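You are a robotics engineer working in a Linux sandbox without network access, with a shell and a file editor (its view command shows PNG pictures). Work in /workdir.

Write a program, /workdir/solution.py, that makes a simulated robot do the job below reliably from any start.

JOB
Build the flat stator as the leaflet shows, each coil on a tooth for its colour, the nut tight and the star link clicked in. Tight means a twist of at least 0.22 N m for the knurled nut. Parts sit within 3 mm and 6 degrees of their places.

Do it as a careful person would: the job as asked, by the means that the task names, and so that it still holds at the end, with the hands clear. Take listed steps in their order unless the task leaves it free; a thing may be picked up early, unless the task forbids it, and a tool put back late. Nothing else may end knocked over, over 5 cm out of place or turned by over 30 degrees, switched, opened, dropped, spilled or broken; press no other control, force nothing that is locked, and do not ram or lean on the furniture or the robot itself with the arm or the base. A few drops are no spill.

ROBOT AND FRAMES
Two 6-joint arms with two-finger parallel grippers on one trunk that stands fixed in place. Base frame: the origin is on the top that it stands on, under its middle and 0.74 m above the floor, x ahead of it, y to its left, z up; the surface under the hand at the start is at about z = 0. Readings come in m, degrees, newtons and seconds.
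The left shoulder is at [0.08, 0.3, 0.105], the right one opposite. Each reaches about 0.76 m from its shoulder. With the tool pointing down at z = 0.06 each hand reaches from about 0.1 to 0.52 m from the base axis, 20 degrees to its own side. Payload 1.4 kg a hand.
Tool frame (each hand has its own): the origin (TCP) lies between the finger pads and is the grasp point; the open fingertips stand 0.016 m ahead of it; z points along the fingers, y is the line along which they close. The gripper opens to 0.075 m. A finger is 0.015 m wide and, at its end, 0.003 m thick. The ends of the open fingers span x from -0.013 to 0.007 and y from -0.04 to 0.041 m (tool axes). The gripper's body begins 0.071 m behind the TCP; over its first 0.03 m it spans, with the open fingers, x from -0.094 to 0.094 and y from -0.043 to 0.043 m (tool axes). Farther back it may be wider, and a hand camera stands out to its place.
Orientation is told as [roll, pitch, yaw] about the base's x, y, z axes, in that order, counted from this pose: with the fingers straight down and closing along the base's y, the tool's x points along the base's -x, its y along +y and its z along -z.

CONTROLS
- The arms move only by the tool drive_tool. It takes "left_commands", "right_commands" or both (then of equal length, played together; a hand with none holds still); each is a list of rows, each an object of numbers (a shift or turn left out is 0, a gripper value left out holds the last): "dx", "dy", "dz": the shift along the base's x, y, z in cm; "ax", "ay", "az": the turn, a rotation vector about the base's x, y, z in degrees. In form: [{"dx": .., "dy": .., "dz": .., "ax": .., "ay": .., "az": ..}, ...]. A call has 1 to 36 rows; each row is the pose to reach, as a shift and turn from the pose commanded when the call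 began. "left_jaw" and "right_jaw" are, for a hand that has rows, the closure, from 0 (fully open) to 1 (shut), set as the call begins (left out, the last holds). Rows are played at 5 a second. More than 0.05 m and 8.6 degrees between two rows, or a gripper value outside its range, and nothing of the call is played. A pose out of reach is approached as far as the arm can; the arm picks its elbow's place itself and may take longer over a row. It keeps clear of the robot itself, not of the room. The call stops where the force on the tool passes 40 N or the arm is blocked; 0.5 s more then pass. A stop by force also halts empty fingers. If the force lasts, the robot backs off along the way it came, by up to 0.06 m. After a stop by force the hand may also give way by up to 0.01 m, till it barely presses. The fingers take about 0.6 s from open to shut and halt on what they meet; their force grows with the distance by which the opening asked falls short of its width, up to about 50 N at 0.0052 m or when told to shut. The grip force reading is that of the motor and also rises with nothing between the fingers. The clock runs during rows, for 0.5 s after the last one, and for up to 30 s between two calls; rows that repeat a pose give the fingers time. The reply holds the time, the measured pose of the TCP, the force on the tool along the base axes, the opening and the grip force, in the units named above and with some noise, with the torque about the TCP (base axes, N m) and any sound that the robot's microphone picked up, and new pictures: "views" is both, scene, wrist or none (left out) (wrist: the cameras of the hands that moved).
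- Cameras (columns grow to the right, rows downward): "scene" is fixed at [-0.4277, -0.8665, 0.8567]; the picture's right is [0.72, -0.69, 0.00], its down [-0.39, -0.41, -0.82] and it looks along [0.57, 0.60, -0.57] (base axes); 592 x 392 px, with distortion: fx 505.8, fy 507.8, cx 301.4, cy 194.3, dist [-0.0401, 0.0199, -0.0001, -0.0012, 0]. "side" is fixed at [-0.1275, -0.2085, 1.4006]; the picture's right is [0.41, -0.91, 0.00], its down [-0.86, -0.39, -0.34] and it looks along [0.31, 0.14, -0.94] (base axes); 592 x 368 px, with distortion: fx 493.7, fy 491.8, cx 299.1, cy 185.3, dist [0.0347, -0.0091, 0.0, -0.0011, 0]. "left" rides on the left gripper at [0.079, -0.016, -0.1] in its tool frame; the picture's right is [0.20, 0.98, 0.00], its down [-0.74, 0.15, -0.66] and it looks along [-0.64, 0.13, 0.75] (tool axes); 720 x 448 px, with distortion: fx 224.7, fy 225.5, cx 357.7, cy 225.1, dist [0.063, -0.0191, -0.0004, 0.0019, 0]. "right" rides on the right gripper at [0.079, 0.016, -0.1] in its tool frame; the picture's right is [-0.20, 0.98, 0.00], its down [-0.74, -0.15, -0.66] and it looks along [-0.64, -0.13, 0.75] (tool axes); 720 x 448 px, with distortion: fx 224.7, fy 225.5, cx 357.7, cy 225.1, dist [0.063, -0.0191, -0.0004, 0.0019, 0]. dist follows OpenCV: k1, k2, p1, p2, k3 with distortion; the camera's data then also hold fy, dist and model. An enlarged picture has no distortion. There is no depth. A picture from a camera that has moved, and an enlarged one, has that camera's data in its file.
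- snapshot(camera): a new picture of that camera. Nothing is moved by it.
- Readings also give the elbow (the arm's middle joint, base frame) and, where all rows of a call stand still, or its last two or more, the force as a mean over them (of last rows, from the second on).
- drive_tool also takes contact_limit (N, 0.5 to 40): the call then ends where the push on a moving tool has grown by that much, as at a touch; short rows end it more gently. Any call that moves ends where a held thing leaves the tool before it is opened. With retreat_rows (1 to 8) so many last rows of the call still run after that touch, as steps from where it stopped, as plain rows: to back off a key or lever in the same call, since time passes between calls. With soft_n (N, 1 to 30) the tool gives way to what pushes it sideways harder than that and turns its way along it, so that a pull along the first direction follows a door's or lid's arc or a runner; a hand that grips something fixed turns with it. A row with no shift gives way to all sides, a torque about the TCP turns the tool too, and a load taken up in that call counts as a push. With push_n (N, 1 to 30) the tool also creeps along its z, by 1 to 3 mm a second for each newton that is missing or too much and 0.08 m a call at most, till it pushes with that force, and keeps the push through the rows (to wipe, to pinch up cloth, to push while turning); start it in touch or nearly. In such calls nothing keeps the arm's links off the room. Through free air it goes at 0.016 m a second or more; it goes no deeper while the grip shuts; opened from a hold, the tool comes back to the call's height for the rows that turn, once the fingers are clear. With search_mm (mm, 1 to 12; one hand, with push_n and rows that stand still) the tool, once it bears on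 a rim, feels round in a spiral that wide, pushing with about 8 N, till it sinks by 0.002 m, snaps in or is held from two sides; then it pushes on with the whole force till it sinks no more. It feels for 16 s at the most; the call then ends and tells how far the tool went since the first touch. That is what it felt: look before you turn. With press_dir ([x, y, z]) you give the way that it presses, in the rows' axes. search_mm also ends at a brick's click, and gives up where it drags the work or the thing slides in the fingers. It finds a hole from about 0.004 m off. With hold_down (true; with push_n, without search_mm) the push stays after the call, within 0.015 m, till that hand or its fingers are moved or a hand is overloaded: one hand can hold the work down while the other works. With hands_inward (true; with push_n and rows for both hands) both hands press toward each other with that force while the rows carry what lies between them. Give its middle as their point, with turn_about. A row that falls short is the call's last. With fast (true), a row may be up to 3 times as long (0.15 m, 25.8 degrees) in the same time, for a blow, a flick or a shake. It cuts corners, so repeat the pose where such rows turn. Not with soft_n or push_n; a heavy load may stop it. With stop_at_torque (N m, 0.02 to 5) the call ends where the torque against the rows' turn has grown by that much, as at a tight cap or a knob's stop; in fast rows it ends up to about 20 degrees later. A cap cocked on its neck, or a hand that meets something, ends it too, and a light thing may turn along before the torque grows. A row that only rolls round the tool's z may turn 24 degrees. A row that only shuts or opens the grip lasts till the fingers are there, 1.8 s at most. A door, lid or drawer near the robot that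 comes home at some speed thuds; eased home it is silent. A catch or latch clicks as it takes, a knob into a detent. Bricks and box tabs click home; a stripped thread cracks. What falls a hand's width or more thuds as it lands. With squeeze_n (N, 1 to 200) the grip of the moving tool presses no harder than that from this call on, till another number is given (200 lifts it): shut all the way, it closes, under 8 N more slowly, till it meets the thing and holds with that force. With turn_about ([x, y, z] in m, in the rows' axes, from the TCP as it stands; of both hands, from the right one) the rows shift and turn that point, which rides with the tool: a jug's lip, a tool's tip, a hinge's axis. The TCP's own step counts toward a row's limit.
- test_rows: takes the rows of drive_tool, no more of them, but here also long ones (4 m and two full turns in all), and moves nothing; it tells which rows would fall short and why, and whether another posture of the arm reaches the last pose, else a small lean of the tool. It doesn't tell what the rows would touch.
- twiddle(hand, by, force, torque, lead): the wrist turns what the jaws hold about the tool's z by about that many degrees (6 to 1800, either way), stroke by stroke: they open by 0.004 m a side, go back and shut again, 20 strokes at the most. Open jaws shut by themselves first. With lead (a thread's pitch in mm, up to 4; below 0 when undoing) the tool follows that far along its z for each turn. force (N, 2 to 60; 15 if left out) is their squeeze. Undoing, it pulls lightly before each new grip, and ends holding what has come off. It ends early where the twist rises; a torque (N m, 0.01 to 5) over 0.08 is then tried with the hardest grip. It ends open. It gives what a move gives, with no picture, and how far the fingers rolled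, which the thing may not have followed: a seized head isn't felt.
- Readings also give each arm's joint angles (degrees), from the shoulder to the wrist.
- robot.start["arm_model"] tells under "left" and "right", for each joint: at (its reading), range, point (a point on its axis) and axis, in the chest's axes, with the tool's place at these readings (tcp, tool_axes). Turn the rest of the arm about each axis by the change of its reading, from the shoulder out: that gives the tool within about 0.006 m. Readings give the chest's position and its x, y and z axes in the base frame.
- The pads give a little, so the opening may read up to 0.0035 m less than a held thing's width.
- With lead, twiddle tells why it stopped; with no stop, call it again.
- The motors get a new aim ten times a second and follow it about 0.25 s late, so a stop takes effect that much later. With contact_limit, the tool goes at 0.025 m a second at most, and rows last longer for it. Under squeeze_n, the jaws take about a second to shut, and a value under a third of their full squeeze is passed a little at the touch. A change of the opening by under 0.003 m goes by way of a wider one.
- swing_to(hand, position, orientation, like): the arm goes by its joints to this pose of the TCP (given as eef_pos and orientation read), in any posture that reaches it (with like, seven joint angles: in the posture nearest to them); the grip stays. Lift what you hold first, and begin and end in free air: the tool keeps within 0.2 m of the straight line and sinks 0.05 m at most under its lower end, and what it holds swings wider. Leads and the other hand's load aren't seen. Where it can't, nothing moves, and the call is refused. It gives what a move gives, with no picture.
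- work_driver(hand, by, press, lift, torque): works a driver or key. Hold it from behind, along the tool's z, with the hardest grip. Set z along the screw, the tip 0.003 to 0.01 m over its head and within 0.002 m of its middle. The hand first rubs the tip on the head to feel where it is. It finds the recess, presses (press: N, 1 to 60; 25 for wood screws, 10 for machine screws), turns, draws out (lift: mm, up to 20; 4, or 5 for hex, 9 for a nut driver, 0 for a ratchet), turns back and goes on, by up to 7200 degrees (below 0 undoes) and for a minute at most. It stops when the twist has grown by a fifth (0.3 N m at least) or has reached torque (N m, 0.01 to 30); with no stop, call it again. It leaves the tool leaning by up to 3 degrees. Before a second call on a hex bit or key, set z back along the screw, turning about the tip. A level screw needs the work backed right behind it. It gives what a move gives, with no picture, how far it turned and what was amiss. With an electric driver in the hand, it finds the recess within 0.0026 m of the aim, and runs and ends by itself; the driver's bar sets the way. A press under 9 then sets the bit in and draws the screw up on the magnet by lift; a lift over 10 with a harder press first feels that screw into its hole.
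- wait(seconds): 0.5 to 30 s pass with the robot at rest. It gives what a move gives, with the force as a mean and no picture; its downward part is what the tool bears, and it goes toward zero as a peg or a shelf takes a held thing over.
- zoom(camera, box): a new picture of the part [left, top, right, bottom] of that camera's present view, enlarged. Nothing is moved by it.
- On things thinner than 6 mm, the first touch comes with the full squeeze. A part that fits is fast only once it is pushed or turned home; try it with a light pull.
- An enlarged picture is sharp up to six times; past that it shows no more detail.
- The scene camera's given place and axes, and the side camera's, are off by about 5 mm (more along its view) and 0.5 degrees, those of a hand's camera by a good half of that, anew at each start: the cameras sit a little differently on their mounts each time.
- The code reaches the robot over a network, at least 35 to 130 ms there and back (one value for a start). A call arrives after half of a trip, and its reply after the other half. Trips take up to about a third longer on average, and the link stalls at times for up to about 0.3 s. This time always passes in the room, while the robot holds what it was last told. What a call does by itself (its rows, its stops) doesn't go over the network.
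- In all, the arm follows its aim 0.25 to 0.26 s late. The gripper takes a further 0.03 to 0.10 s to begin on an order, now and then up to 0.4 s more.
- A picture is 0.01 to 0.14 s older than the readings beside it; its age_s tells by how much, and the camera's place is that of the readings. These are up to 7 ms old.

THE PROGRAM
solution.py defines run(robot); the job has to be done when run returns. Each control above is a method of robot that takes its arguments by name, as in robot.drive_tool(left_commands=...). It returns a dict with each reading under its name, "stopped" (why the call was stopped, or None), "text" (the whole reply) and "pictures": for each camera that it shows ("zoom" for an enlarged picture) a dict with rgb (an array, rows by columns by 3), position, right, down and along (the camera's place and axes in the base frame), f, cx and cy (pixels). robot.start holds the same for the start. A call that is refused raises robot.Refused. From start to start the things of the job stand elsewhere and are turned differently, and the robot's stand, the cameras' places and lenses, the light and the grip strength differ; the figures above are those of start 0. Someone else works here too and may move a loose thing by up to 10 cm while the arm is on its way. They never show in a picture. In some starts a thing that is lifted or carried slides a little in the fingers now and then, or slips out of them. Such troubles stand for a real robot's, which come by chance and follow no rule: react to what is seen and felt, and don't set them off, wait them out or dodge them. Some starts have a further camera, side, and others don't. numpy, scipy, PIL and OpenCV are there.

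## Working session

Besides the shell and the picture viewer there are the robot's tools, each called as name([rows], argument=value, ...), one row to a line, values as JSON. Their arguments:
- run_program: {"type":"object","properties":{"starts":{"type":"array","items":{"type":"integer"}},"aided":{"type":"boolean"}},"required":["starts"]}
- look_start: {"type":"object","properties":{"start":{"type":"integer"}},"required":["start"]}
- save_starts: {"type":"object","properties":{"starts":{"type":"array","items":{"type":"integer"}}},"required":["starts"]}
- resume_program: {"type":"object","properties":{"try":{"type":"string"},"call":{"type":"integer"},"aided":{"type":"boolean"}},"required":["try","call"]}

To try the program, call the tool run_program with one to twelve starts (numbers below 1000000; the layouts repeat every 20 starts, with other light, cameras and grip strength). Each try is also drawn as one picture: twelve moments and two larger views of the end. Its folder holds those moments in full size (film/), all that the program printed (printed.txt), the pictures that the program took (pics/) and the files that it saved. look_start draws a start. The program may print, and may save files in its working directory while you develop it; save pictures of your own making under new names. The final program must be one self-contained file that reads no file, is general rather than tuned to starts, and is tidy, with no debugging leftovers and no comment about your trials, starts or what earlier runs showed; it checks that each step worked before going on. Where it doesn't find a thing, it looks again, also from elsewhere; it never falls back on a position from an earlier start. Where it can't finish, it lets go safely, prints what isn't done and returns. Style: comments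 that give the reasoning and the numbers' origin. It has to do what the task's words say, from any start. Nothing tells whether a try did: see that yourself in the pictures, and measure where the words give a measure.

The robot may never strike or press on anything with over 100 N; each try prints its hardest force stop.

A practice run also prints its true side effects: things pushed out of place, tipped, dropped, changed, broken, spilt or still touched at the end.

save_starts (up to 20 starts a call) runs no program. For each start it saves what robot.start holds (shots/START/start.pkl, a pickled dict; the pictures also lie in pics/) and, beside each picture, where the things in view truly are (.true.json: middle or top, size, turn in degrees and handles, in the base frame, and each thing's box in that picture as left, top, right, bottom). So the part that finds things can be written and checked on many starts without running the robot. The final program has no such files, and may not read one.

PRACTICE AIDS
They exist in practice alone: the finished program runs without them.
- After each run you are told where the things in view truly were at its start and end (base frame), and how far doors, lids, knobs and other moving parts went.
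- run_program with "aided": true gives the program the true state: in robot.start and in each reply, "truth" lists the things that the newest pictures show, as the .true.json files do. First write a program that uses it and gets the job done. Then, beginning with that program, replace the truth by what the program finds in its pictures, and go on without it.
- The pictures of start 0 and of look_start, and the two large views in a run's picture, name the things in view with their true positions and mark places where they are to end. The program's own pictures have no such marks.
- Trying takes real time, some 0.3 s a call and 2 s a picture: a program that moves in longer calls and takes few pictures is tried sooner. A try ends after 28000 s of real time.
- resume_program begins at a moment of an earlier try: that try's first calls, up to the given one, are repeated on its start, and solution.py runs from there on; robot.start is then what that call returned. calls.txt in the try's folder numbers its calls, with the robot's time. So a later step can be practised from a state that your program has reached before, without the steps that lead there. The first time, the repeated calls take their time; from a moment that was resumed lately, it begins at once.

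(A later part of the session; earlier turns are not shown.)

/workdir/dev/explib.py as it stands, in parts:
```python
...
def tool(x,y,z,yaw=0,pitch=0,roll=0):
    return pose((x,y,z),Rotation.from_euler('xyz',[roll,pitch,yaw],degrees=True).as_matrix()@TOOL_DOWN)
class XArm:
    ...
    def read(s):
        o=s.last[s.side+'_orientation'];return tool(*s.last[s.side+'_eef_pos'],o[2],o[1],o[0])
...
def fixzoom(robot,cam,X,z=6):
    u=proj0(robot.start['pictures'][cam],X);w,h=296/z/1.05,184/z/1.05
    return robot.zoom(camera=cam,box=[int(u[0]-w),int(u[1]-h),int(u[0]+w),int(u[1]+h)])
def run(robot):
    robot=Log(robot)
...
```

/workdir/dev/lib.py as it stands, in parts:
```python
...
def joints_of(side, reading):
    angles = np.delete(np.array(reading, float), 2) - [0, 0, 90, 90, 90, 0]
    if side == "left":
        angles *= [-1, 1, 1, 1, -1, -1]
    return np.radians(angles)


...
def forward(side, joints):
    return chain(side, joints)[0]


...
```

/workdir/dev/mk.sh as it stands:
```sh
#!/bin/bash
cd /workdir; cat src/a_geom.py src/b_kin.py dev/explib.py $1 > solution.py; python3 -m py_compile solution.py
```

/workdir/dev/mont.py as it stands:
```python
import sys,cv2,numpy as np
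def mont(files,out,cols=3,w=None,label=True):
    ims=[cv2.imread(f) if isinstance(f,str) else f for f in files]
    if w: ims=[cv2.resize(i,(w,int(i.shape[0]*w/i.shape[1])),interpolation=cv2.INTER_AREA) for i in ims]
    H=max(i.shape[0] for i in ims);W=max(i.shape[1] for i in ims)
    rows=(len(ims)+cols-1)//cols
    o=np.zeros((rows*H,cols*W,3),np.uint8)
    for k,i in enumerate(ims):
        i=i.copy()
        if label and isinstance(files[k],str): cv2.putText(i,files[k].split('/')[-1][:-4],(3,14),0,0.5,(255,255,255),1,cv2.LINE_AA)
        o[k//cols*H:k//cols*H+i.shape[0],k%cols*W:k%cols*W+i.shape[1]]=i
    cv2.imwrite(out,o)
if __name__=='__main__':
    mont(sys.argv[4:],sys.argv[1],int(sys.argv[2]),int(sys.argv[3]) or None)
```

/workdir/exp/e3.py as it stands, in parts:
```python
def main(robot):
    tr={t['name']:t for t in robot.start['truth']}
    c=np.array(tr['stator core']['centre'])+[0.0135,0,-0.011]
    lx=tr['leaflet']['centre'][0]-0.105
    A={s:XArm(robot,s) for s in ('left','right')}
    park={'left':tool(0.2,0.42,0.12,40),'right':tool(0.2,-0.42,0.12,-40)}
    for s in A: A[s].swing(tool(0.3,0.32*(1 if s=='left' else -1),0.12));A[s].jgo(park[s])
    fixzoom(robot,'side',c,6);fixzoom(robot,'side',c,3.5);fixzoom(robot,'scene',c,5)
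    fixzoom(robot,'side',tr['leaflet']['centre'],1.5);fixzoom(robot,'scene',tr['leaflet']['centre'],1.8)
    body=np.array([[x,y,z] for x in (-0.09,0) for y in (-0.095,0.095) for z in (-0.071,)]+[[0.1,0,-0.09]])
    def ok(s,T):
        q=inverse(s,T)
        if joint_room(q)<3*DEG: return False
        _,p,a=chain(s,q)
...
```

run_program(starts=[2,10,8], aided=true)

```text
start 2: the program crashed; ended at 6 s after 8 calls; force stops 0; side effects: none; picture: runs/005_start2/film.png
truly, at the start (base frame, m): coil middle [0.074, 0.127, 0.01], turned -52.0 degrees; coil middle [0.134, -0.233, 0.01], turned 83.0 degrees; coil middle [0.208, 0.294, 0.01], turned 168.0 degrees; coil middle [0.21, -0.342, 0.01], turned -20.0 degrees; coil middle [0.11, -0.027, 0.01], turned -72.0 degrees; coil middle [0.33, -0.2, 0.01], turned 79.0 degrees; coil middle [0.354, 0.094, 0.01], turned 179.0 degrees; coil middle [0.396, -0.053, 0.01], turned 171.0 degrees; coil middle [0.219, -0.209, 0.01], turned -27.0 degrees; clamp disc middle [0.352, 0.356, 0.008], turned -28.0 degrees; knurled nut middle [0.316, -0.339, 0.007], turned 0.0 degrees; star link middle [0.372, -0.263, 0.012], turned 176.0 degrees; work gloves middle [0.524, 0.398, 0.013], turned -82.0 degrees; leaflet middle [0.536, -0.034, 0.133], turned -90.0 degrees; stator core middle [0.255, -0.05, 0.031], turned -90.0 degrees
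truly, at the end (base frame, m): coil middle [0.074, 0.127, 0.01], turned -52.0 degrees; coil middle [0.134, -0.233, 0.01], turned 83.0 degrees; coil middle [0.208, 0.294, 0.01], turned 168.0 degrees; coil middle [0.21, -0.342, 0.01], turned -20.0 degrees; coil middle [0.11, -0.027, 0.01], turned -72.0 degrees; coil middle [0.33, -0.2, 0.01], turned 79.0 degrees; coil middle [0.354, 0.094, 0.01], turned 179.0 degrees; coil middle [0.396, -0.053, 0.01], turned 171.0 degrees; coil middle [0.219, -0.209, 0.01], turned -27.0 degrees; clamp disc middle [0.352, 0.356, 0.008], turned -28.0 degrees; knurled nut middle [0.316, -0.339, 0.007], turned 0.0 degrees; star link middle [0.372, -0.263, 0.012], turned 176.0 degrees; work gloves middle [0.524, 0.398, 0.013], turned -82.0 degrees; stator core middle [0.255, -0.05, 0.031], turned -90.0 degrees
Traceback (most recent call last):
  File "solution.py", line 196, in run
    try: main(robot)
         ~~~~^^^^^^^
  File "solution.py", line 231, in main
    fixzoom(robot,'side',tr['leaflet']['centre'],1.5);fixzoom(robot,'scene',tr['leaflet']['centre'],1.8)
    ~~~~~~~^^^^^^^^^^^^^^^^^^^^^^^^^^^^^^^^^^^^^^^^^^
  File "solution.py", line 193, in fixzoom
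    return robot.zoom(camera=cam,box=[int(u[0]-w),int(u[1]-h),int(u[0]+w),int(u[1]+h)])
           ~~~~~~~~~~^^^^^^^^^^^^^^^^^^^^^^^^^^^^^^^^^^^^^^^^^^^^^^^^^^^^^^^^^^^^^^^^^^
  File "solution.py", line 157, in f
    try: r=getattr(s._r,name)(**kw)
           ~~~~~~~~~~~~~~~~~~^^^^^^
Refused: 490 is not a number from 0 to 368

start 10: the program crashed; ended at 6 s after 8 calls; force stops 0; side effects: none; picture: runs/005_start10/film.png
truly, at the start (base frame, m): coil middle [0.153, 0.225, 0.01], turned 64.0 degrees; coil middle [0.021, -0.125, 0.01], turned -123.0 degrees; coil middle [0.373, 0.207, 0.01], turned 141.0 degrees; coil middle [0.127, -0.179, 0.01], turned 118.0 degrees; coil middle [0.301, 0.418, 0.01], turned -50.0 degrees; coil middle [0.324, -0.237, 0.01], turned 96.0 degrees; coil middle [0.269, 0.328, 0.01], turned -62.0 degrees; coil middle [0.14, -0.021, 0.01], turned -4.0 degrees; coil middle [0.392, -0.11, 0.01], turned -110.0 degrees; clamp disc middle [0.383, 0.318, 0.008], turned -7.0 degrees; knurled nut middle [0.238, -0.113, 0.007], turned 94.0 degrees; star link middle [0.306, -0.146, 0.012], turned -23.0 degrees; leaflet middle [0.57, 0.077, 0.133], turned -87.0 degrees; stator core middle [0.305, 0.05, 0.031], turned -90.0 degrees; work gloves middle [0.574, 0.498, 0.013], turned -82.0 degrees
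truly, at the end (base frame, m): coil middle [0.153, 0.225, 0.01], turned 64.0 degrees; coil middle [0.021, -0.125, 0.01], turned -123.0 degrees; coil middle [0.373, 0.207, 0.01], turned 141.0 degrees; coil middle [0.127, -0.179, 0.01], turned 118.0 degrees; coil middle [0.301, 0.418, 0.01], turned -50.0 degrees; coil middle [0.324, -0.237, 0.01], turned 96.0 degrees; coil middle [0.269, 0.328, 0.01], turned -62.0 degrees; coil middle [0.14, -0.021, 0.01], turned -4.0 degrees; coil middle [0.392, -0.11, 0.01], turned -110.0 degrees; clamp disc middle [0.383, 0.318, 0.008], turned -7.0 degrees; knurled nut middle [0.238, -0.113, 0.007], turned 94.0 degrees; star link middle [0.306, -0.146, 0.012], turned -23.0 degrees; work gloves middle [0.574, 0.498, 0.013], turned -82.0 degrees; stator core middle [0.305, 0.05, 0.031], turned -90.0 degrees
Traceback (most recent call last):
  File "solution.py", line 196, in run
    try: main(robot)
         ~~~~^^^^^^^
  File "solution.py", line 231, in main
    fixzoom(robot,'side',tr['leaflet']['centre'],1.5);fixzoom(robot,'scene',tr['leaflet']['centre'],1.8)
    ~~~~~~~^^^^^^^^^^^^^^^^^^^^^^^^^^^^^^^^^^^^^^^^^^
  File "solution.py", line 193, in fixzoom
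    return robot.zoom(camera=cam,box=[int(u[0]-w),int(u[1]-h),int(u[0]+w),int(u[1]+h)])
           ~~~~~~~~~~^^^^^^^^^^^^^^^^^^^^^^^^^^^^^^^^^^^^^^^^^^^^^^^^^^^^^^^^^^^^^^^^^^
  File "solution.py", line 157, in f
    try: r=getattr(s._r,name)(**kw)
           ~~~~~~~~~~~~~~~~~~^^^^^^
Refused: -65 is not a number from 0 to 368

start 8: the program crashed; ended at 7 s after 8 calls; force stops 0; side effects: none; picture: runs/005_start8/film.png
truly, at the start (base frame, m): coil middle [0.361, 0.267, 0.01], turned -167.0 degrees; coil middle [0.438, -0.15, 0.01], turned -8.0 degrees; coil middle [0.113, 0.024, 0.01], turned 103.0 degrees; coil middle [0.262, -0.305, 0.01], turned -152.0 degrees; coil middle [0.437, 0.02, 0.01], turned 9.0 degrees; coil middle [0.255, 0.008, 0.01], turned 132.0 degrees; coil middle [0.117, 0.158, 0.01], turned -37.0 degrees; coil middle [0.36, 0.026, 0.01], turned 160.0 degrees; coil middle [0.151, -0.26, 0.01], turned 78.0 degrees; clamp disc middle [0.404, 0.137, 0.008], turned 120.0 degrees; knurled nut middle [0.268, -0.495, 0.007], turned -92.0 degrees; star link middle [0.337, -0.393, 0.012], turned -140.0 degrees; leaflet middle [0.575, -0.213, 0.133], turned -90.0 degrees; stator core middle [0.305, -0.15, 0.031], turned -90.0 degrees; work gloves middle [0.574, 0.298, 0.013], turned -82.0 degrees
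truly, at the end (base frame, m): coil middle [0.361, 0.267, 0.01], turned -167.0 degrees; coil middle [0.438, -0.15, 0.01], turned -8.0 degrees; coil middle [0.113, 0.024, 0.01], turned 103.0 degrees; coil middle [0.262, -0.305, 0.01], turned -152.0 degrees; coil middle [0.437, 0.02, 0.01], turned 9.0 degrees; coil middle [0.255, 0.008, 0.01], turned 132.0 degrees; coil middle [0.117, 0.158, 0.01], turned -37.0 degrees; coil middle [0.36, 0.026, 0.01], turned 160.0 degrees; coil middle [0.151, -0.26, 0.01], turned 78.0 degrees; clamp disc middle [0.404, 0.137, 0.008], turned 120.0 degrees; knurled nut middle [0.268, -0.495, 0.007], turned -92.0 degrees; star link middle [0.337, -0.393, 0.012], turned -140.0 degrees; stator core middle [0.305, -0.15, 0.031], turned -90.0 degrees; work gloves middle [0.574, 0.298, 0.013], turned -82.0 degrees; leaflet middle [0.575, -0.213, 0.133], turned -90.0 degrees
[] stopped in row 7 (left hand): the arm was blocked; the commanded pose is now the measured one
Traceback (most recent call last):
  File "solution.py", line 196, in run
    try: main(robot)
         ~~~~^^^^^^^
  File "solution.py", line 231, in main
    fixzoom(robot,'side',tr['leaflet']['centre'],1.5);fixzoom(robot,'scene',tr['leaflet']['centre'],1.8)
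    ~~~~~~~^^^^^^^^^^^^^^^^^^^^^^^^^^^^^^^^^^^^^^^^^^
  File "solution.py", line 193, in fixzoom
    return robot.zoom(camera=cam,box=[int(u[0]-w),int(u[1]-h),int(u[0]+w),int(u[1]+h)])
           ~~~~~~~~~~^^^^^^^^^^^^^^^^^^^^^^^^^^^^^^^^^^^^^^^^^^^^^^^^^^^^^^^^^^^^^^^^^^
  File "solution.py", line 157, in f
    try: r=getattr(s._r,name)(**kw)
           ~~~~~~~~~~~~~~~~~~^^^^^^
Refused: -94 is not a number from 0 to 368
```

```bash
cd /workdir; for d in $(ls -d runs/* | tail -3); do echo $d; ls $d/pics/*zoom.png | wc -l; ls $d/pics/*zoom.png | head -5 | xargs -n1 basename | xargs;  ls $d/pics/*zoom.png | tail -8 | xargs -n1 basename| xargs; done
```

```text
runs/005_start10
3
006_zoom.png 007_zoom.png 008_zoom.png
006_zoom.png 007_zoom.png 008_zoom.png
runs/005_start2
3
006_zoom.png 007_zoom.png 008_zoom.png
006_zoom.png 007_zoom.png 008_zoom.png
runs/005_start8
3
006_zoom.png 007_zoom.png 008_zoom.png
006_zoom.png 007_zoom.png 008_zoom.png
```

```bash
cd /workdir; python3 - <<'E'
s=open('dev/explib.py').read()
s=s.replace("w,h=296/z/1.05,184/z/1.05\n","w,h=296/z/1.05,184/z/1.05\n    u=np.clip(u,[w,h],[592-w,368-h])\n")
open('dev/explib.py','w').write(s)
s=open('exp/e3.py').read()
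s=s.replace("tool(0.2,0.42,0.12,40)","tool(0.22,0.28,0.12,0)")
open('exp/e3.py','w').write(s)
E
dev/mk.sh exp/e3.py
```

```text
(no output)
```

run_program(starts=[2,10,22], aided=true)

```text
start 2: the program ran to its end; ended at 228 s after 295 calls; force stops 0; side effects: none; picture: runs/006_start2/film.png
truly, at the start (base frame, m): coil middle [0.074, 0.127, 0.01], turned -52.0 degrees; coil middle [0.134, -0.233, 0.01], turned 83.0 degrees; coil middle [0.208, 0.294, 0.01], turned 168.0 degrees; coil middle [0.21, -0.342, 0.01], turned -20.0 degrees; coil middle [0.11, -0.027, 0.01], turned -72.0 degrees; coil middle [0.33, -0.2, 0.01], turned 79.0 degrees; coil middle [0.354, 0.094, 0.01], turned 179.0 degrees; coil middle [0.396, -0.053, 0.01], turned 171.0 degrees; coil middle [0.219, -0.209, 0.01], turned -27.0 degrees; clamp disc middle [0.352, 0.356, 0.008], turned -28.0 degrees; knurled nut middle [0.316, -0.339, 0.007], turned 0.0 degrees; star link middle [0.372, -0.263, 0.012], turned 176.0 degrees; work gloves middle [0.524, 0.398, 0.013], turned -82.0 degrees; leaflet middle [0.536, -0.034, 0.133], turned -90.0 degrees; stator core middle [0.255, -0.05, 0.031], turned -90.0 degrees
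truly, at the end (base frame, m): coil middle [0.074, 0.127, 0.01], turned -52.0 degrees; coil middle [0.134, -0.233, 0.01], turned 83.0 degrees; coil middle [0.208, 0.294, 0.01], turned 168.0 degrees; coil middle [0.21, -0.342, 0.01], turned -20.0 degrees; coil middle [0.11, -0.027, 0.01], turned -72.0 degrees; coil middle [0.33, -0.2, 0.01], turned 79.0 degrees; coil middle [0.354, 0.094, 0.01], turned 179.0 degrees; coil middle [0.396, -0.053, 0.01], turned 171.0 degrees; coil middle [0.219, -0.209, 0.01], turned -27.0 degrees; clamp disc middle [0.352, 0.356, 0.008], turned -28.0 degrees; knurled nut middle [0.316, -0.339, 0.007], turned 0.0 degrees; star link middle [0.372, -0.263, 0.012], turned 176.0 degrees; work gloves middle [0.524, 0.398, 0.013], turned -82.0 degrees; stator core middle [0.255, -0.05, 0.031], turned -90.0 degrees; leaflet middle [0.536, -0.034, 0.133], turned -90.0 degrees

start 10: the program crashed; ended at 191 s after 232 calls; force stops 0; side effects: none; picture: runs/006_start10/film.png
truly, at the start (base frame, m): coil middle [0.153, 0.225, 0.01], turned 64.0 degrees; coil middle [0.021, -0.125, 0.01], turned -123.0 degrees; coil middle [0.373, 0.207, 0.01], turned 141.0 degrees; coil middle [0.127, -0.179, 0.01], turned 118.0 degrees; coil middle [0.301, 0.418, 0.01], turned -50.0 degrees; coil middle [0.324, -0.237, 0.01], turned 96.0 degrees; coil middle [0.269, 0.328, 0.01], turned -62.0 degrees; coil middle [0.14, -0.021, 0.01], turned -4.0 degrees; coil middle [0.392, -0.11, 0.01], turned -110.0 degrees; clamp disc middle [0.383, 0.318, 0.008], turned -7.0 degrees; knurled nut middle [0.238, -0.113, 0.007], turned 94.0 degrees; star link middle [0.306, -0.146, 0.012], turned -23.0 degrees; leaflet middle [0.57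, 0.077, 0.133], turned -87.0 degrees; stator core middle [0.305, 0.05, 0.031], turned -90.0 degrees; work gloves middle [0.574, 0.498, 0.013], turned -82.0 degrees
truly, at the end (base frame, m): coil middle [0.153, 0.225, 0.01], turned 64.0 degrees; coil middle [0.021, -0.125, 0.01], turned -123.0 degrees; coil middle [0.373, 0.207, 0.01], turned 141.0 degrees; coil middle [0.127, -0.179, 0.01], turned 118.0 degrees; coil middle [0.301, 0.418, 0.01], turned -50.0 degrees; coil middle [0.324, -0.237, 0.01], turned 96.0 degrees; coil middle [0.269, 0.328, 0.01], turned -62.0 degrees; coil middle [0.14, -0.021, 0.01], turned -4.0 degrees; coil middle [0.392, -0.11, 0.01], turned -110.0 degrees; clamp disc middle [0.383, 0.318, 0.008], turned -7.0 degrees; knurled nut middle [0.238, -0.113, 0.007], turned 94.0 degrees; star link middle [0.306, -0.146, 0.012], turned -23.0 degrees; stator core middle [0.305, 0.05, 0.031], turned -90.0 degrees; leaflet middle [0.57, 0.077, 0.133], turned -87.0 degrees; work gloves middle [0.574, 0.498, 0.013], turned -82.0 degrees
Traceback (most recent call last):
  File "solution.py", line 197, in run
    try: main(robot)
         ~~~~^^^^^^^
  File "solution.py", line 255, in main
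    a.jgo(T);a.aim(c,1.8)
    ~~~~~^^^
  File "solution.py", line 201, in jgo
    assert joint_room(q1)>0,T
           ^^^^^^^^^^^^^^^^
AssertionError: [[-0.34202014 -0.93969262  0.          0.3185    ]
 [-0.93969262  0.34202014  0.          0.05      ]
 [ 0.          0.         -1.          0.095     ]
 [ 0.          0.          0.          1.        ]]

start 22: the program ran to its end; ended at 236 s after 295 calls; force stops 0; side effects: none; picture: runs/006_start22/film.png
truly, at the start (base frame, m): coil middle [0.074, 0.127, 0.01], turned -52.0 degrees; coil middle [0.134, -0.233, 0.01], turned 83.0 degrees; coil middle [0.208, 0.294, 0.01], turned 168.0 degrees; coil middle [0.21, -0.342, 0.01], turned -20.0 degrees; coil middle [0.11, -0.027, 0.01], turned -72.0 degrees; coil middle [0.33, -0.2, 0.01], turned 79.0 degrees; coil middle [0.354, 0.094, 0.01], turned 179.0 degrees; coil middle [0.396, -0.053, 0.01], turned 171.0 degrees; coil middle [0.219, -0.209, 0.01], turned -27.0 degrees; clamp disc middle [0.352, 0.356, 0.008], turned -28.0 degrees; knurled nut middle [0.316, -0.339, 0.007], turned 0.0 degrees; star link middle [0.372, -0.263, 0.012], turned 176.0 degrees; work gloves middle [0.524, 0.398, 0.013], turned -82.0 degrees; leaflet middle [0.536, -0.034, 0.133], turned -90.0 degrees; stator core middle [0.255, -0.05, 0.031], turned -90.0 degrees
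truly, at the end (base frame, m): coil middle [0.074, 0.127, 0.01], turned -52.0 degrees; coil middle [0.134, -0.233, 0.01], turned 83.0 degrees; coil middle [0.208, 0.294, 0.01], turned 168.0 degrees; coil middle [0.21, -0.342, 0.01], turned -20.0 degrees; coil middle [0.11, -0.027, 0.01], turned -72.0 degrees; coil middle [0.33, -0.2, 0.01], turned 79.0 degrees; coil middle [0.354, 0.094, 0.01], turned 179.0 degrees; coil middle [0.396, -0.053, 0.01], turned 171.0 degrees; coil middle [0.219, -0.209, 0.01], turned -27.0 degrees; clamp disc middle [0.352, 0.356, 0.008], turned -28.0 degrees; knurled nut middle [0.316, -0.339, 0.007], turned 0.0 degrees; star link middle [0.372, -0.263, 0.012], turned 176.0 degrees; work gloves middle [0.524, 0.398, 0.013], turned -82.0 degrees; stator core middle [0.255, -0.05, 0.031], turned -90.0 degrees; leaflet middle [0.536, -0.034, 0.133], turned -90.0 degrees
```

```bash
cd /workdir; for d in $(ls -d runs/* | tail -3); do echo $d; ls $d/pics/*zoom.png | wc -l; ls $d/pics/*zoom.png | head -5 | xargs -n1 basename | xargs;  ls $d/pics/*zoom.png | tail -8 | xargs -n1 basename| xargs; done
```

```text
runs/006_start10
116
006_zoom.png 007_zoom.png 008_zoom.png 009_zoom.png 010_zoom.png
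245_zoom.png 247_zoom.png 249_zoom.png 251_zoom.png 254_zoom.png 256_zoom.png 258_zoom.png 260_zoom.png
runs/006_start2
147
006_zoom.png 007_zoom.png 008_zoom.png 009_zoom.png 010_zoom.png
310_zoom.png 312_zoom.png 314_zoom.png 316_zoom.png 318_zoom.png 320_zoom.png 323_zoom.png 325_zoom.png
runs/006_start22
147
006_zoom.png 007_zoom.png 008_zoom.png 009_zoom.png 010_zoom.png
310_zoom.png 312_zoom.png 314_zoom.png 316_zoom.png 318_zoom.png 320_zoom.png 322_zoom.png 324_zoom.png
```

```bash
cd /workdir; cat > dev/util.py <<'E'
import json,glob,pickle,cv2,numpy as np,os,sys
from mont import mont
np.set_printoptions(precision=2,suppress=True,linewidth=170)
def loadpic(f):
    p=json.load(open(f[:-4]+'.json'))
    p={k:(np.array(v) if isinstance(v,list) else v) for k,v in p.items()}
    p['rgb']=cv2.imread(f)[:,:,::-1].copy();p['file']=f
    return p
def loadrun(d):
    """list of (call name, kwargs, reply, last readings, picture file)"""
    C=pickle.load(open(d+'/log.pkl','rb'));F=sorted([f for f in glob.glob(d+'/pics/*.png') if not os.path.basename(f).startswith('000_')],key=lambda f:int(os.path.basename(f).split('_')[0]))
    out=[];last=C[0][2];k=0
    for n,kw,r in C[1:]:
        if 'right_eef_pos' in r: last=r
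        f=None
        if r.get('pictures'): f=F[k];k+=len(r['pictures'])
        out.append((n,kw,r,last,f))
    return out
def pj(p,X):
    d=np.asarray(X)-p['position'];z=d@p['along']
    return np.stack([p['cx']+p['f']*(d@p['right'])/z,p['cy']+p['f']*(d@p['down'])/z],-1)
def rect(p,O,U,V,ur,vr,s,grid=10,gain=1.6):
    """picture laid on the plane O+uU+vV; ranges in mm, s px per mm, v upward"""
    u=np.arange(ur[0],ur[1],1/s);v=np.arange(vr[1],vr[0],-1/s);uu,vv=np.meshgrid(u,v)
    m=pj(p,np.array(O)+uu[...,None]*1e-3*np.array(U)+vv[...,None]*1e-3*np.array(V)).astype(np.float32)
    im=np.clip(cv2.remap(p['rgb'][:,:,::-1],m[...,0]-.5,m[...,1]-.5,cv2.INTER_CUBIC)*gain,0,255).astype(np.uint8);o=im.copy()
    for a in range(-1000,1000,grid):
        x=int(round((a-ur[0])*s));y=int(round((vr[1]-a)*s))
        cv2.line(o,(x,0),(x,5000),(255,255,0),1);cv2.line(o,(0,y),(5000,y),(255,255,0),1)
    im=cv2.addWeighted(im,.8,o,.2,0)
    for a in range(-1000,1000,grid*2):
        x=int(round((a-ur[0])*s));y=int(round((vr[1]-a)*s))
        cv2.putText(im,str(a),(x-8,12),0,.4,(255,255,255));cv2.putText(im,str(a),(0,y+4),0,.4,(255,255,255))
    return im
E
cat > dev/t.py <<'E'
from util import *;from lib import *
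p=loadpic('../runs/006_start2/pics/006_zoom.png')
p2=loadpic('../runs/006_start2/pics/007_zoom.png')
a=rect(p2,[0.27,-0.05,0.03],[1,0,0],[0,1,0],(-125,125),(-125,125),4)
ims=[]
R=[x for x in loadrun('../runs/006_start2') if x[4]][-6:]
for n,kw,r,last,f in R:
    if kw['camera']!='scene': continue
    p=loadpic(f);T=forward('right',joints_of('right',last['right_joint angles']))
    k=1 if abs(T[:3,0]@p['along'])>.7 else 0
    print(f,k,p['f'],last['right_joint angles'])
    ims.append(rect(p,T[:3,3],T[:3,k],-T[:3,2],(-170,170),(-30,300),1.5,20) if p['f']<1200 else rect(p,T[:3,3],T[:3,k],-T[:3,2],(-100,100),(-30,110),2.55,10))
cv2.imwrite('a.png',a);mont(ims,'m.png',2)
E
cd dev; python3 t.py
```

```text
Traceback (most recent call last):
  File "/workdir/dev/t.py", line 13, in <module>
    cv2.imwrite('a.png',a);mont(ims,'m.png',2)
                           ~~~~^^^^^^^^^^^^^^^
  File "/workdir/dev/mont.py", line 5, in mont
    H=max(i.shape[0] for i in ims);W=max(i.shape[1] for i in ims)
ValueError: max() iterable argument is empty
```

View /workdir/dev/a.png

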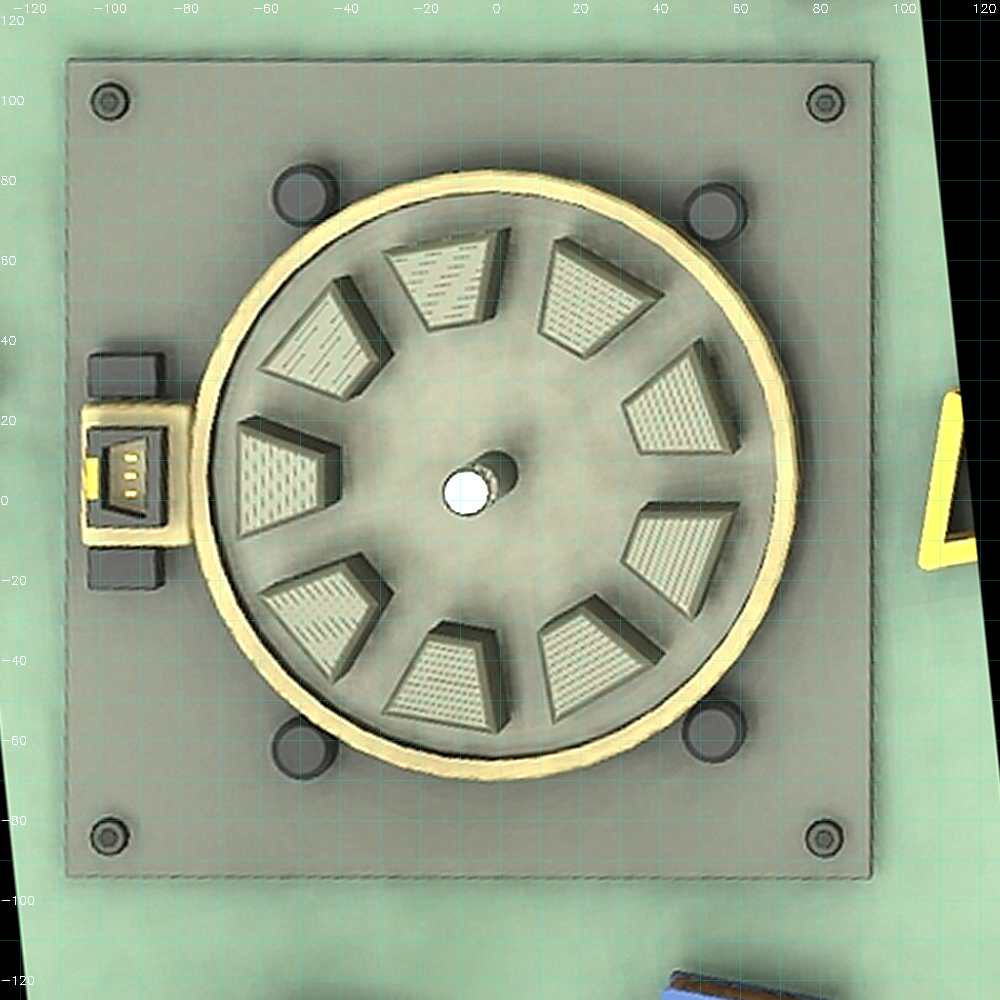

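View /workdir/dev/m.png

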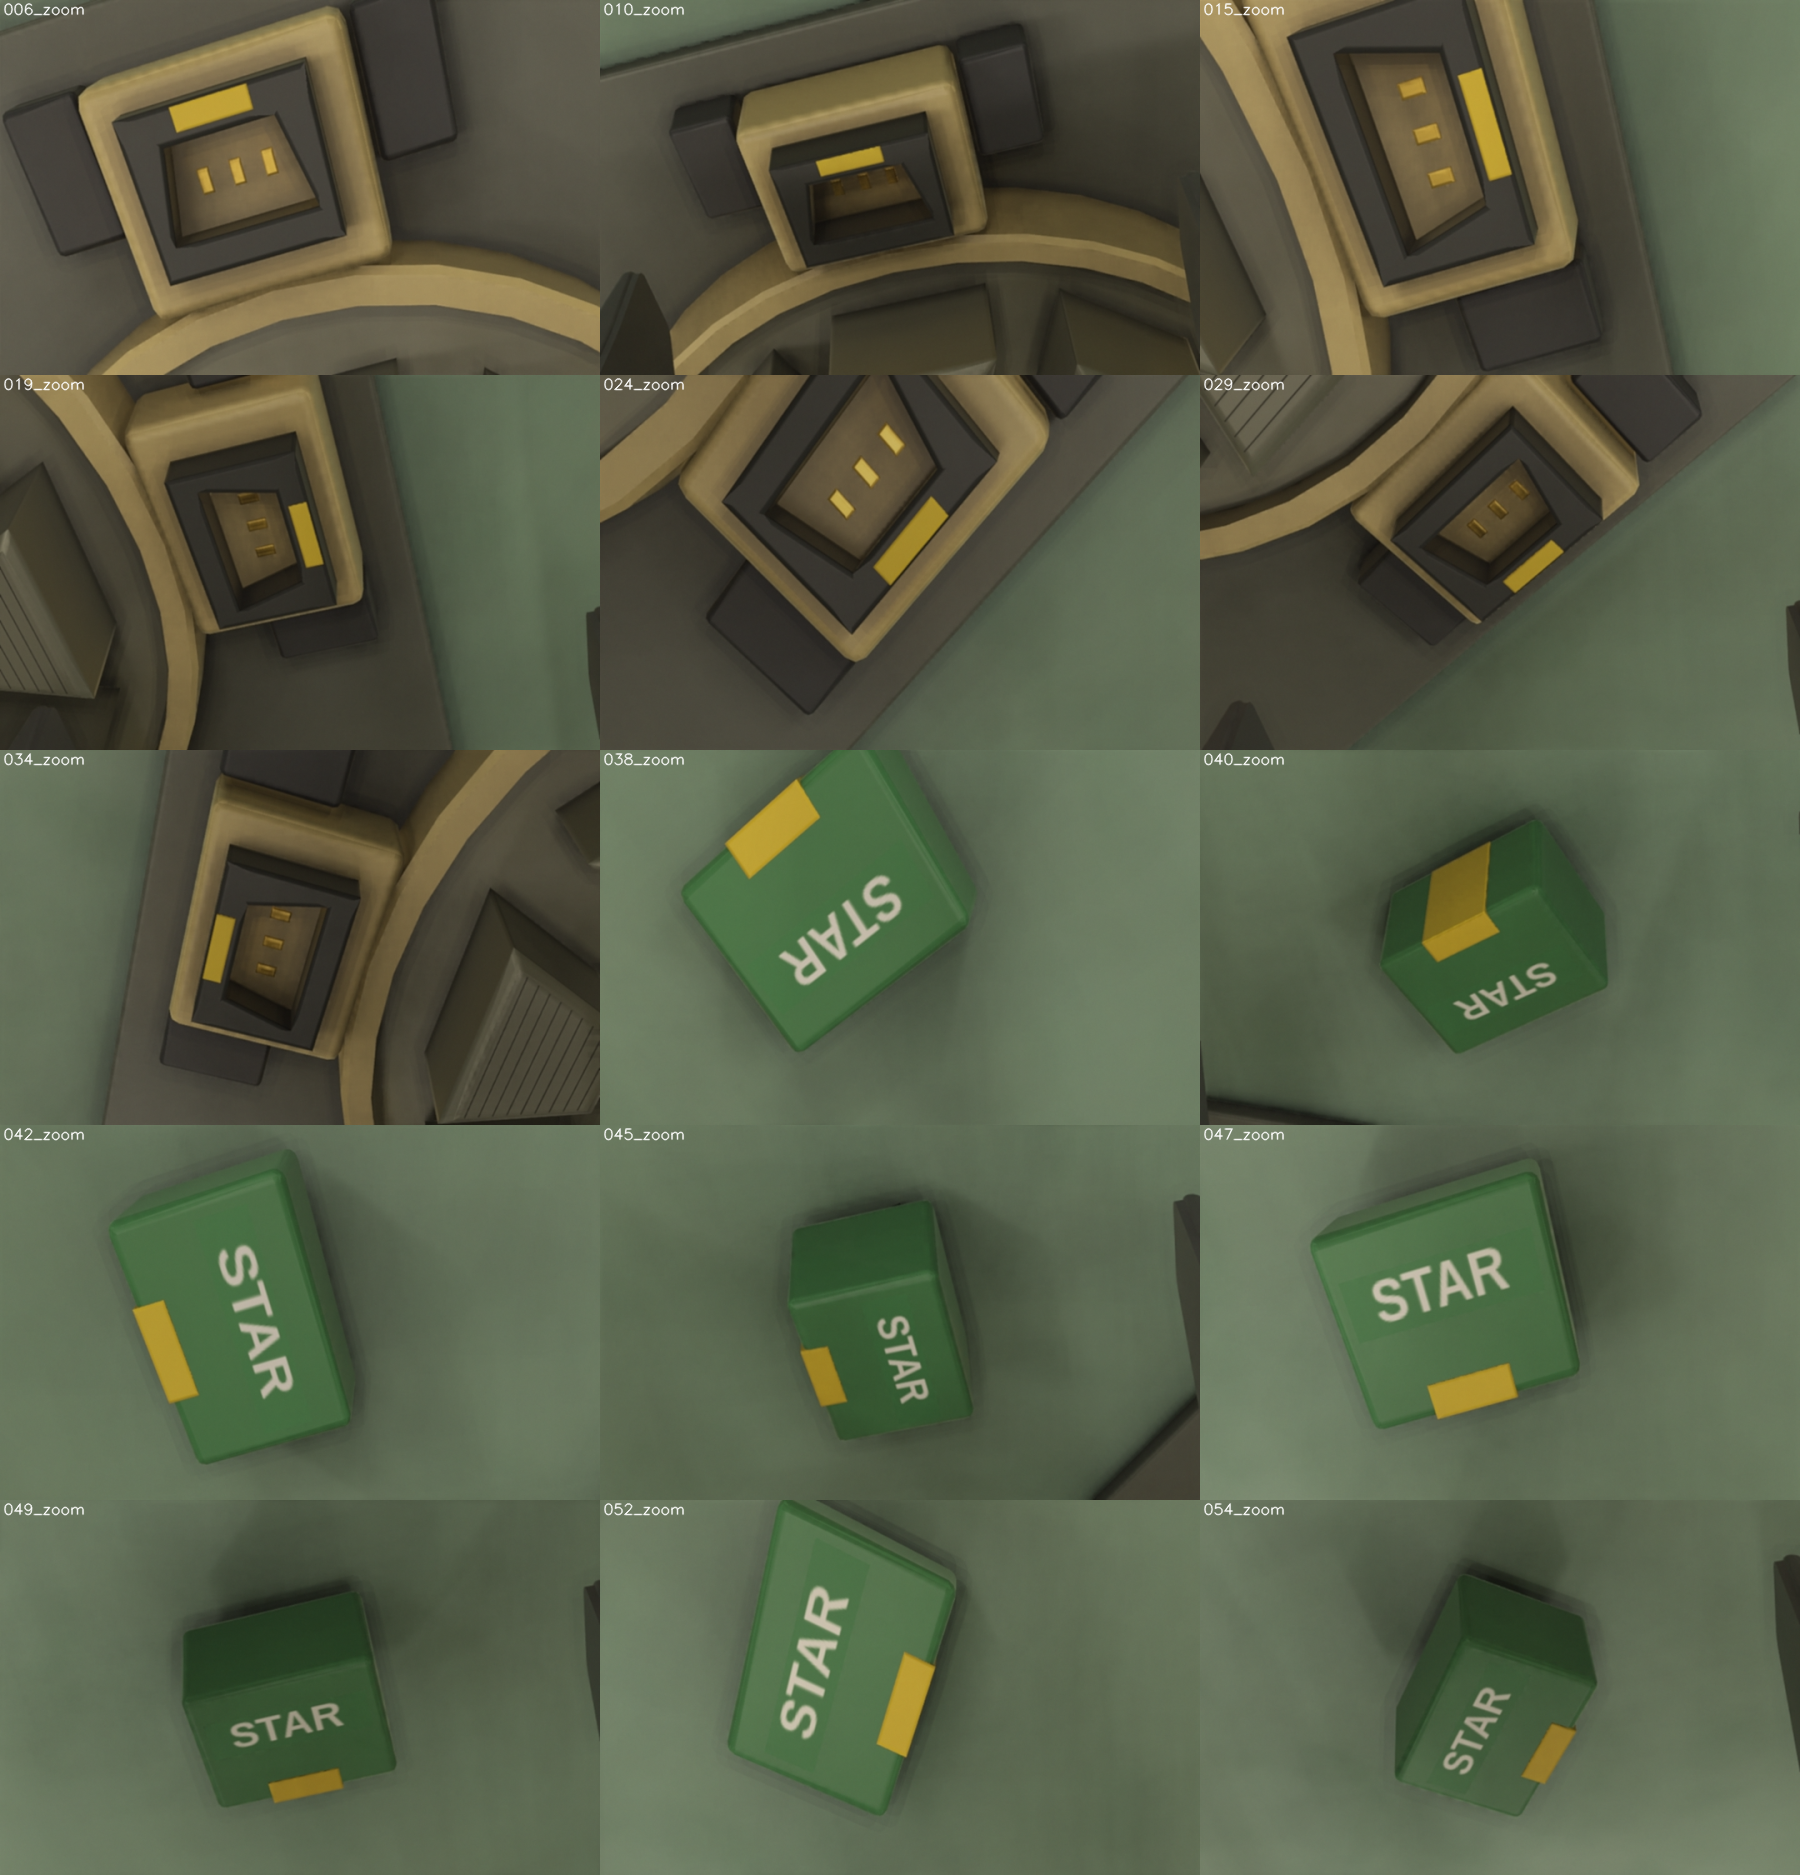

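```bash
cd /workdir; cat > dev/t.py <<'E'
from util import *;from lib import *
R=[x for x in loadrun('../runs/004_start15') if x[4]][-12:]
ims=[]
def T_(i): return forward('right',joints_of('right',R[i][3]['right_joint angles']))
T=T_(5);ims.append(rect(loadpic(R[5][4]),T[:3,3],T[:3,0],-T[:3,2],(-110,40),(-30,110),4,10,2))
T=T_(7);ims.append(rect(loadpic(R[7][4]),T[:3,3],T[:3,1],-T[:3,2],(-110,110),(-30,170),2.75,10,2))
T=T_(6);ims.append(rect(loadpic(R[6][4]),T[:3,3]-0.0375*T[:3,1],T[:3,0],-T[:3,2],(-55,20),(-25,45),8,5,2))
T=T_(10);ims.append(rect(loadpic(R[10][4]),T[:3,3]+0.005*T[:3,0],T[:3,1],-T[:3,2],(-37,37),(-25,45),8,5,2))
p=loadpic('../runs/003_start15/pics/098_zoom.png');r=[x for x in loadrun('../runs/003_start15') if x[4]==p['file']][0]
T=forward('right',joints_of('right',r[3]['right_joint angles']));ims.append(rect(p,T[:3,3]+0.0*T[:3,0],T[:3,1],-T[:3,2],(-75,75),(-30,110),4,10,2))
p=loadpic('../shots/15/pics/000_right.png');s=pickle.load(open('../shots/15/start.pkl','rb'))
T=forward('right',joints_of('right',s['right_joint angles']));ims.append(rect(p,T[:3,3]-0.005*T[:3,0],T[:3,1],-T[:3,2],(-110,110),(-30,170),2.75,10,2))
mont(ims,'m.png',3)
E
cd dev; rm m.png; python3 t.py
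```

```text
(no output)
```

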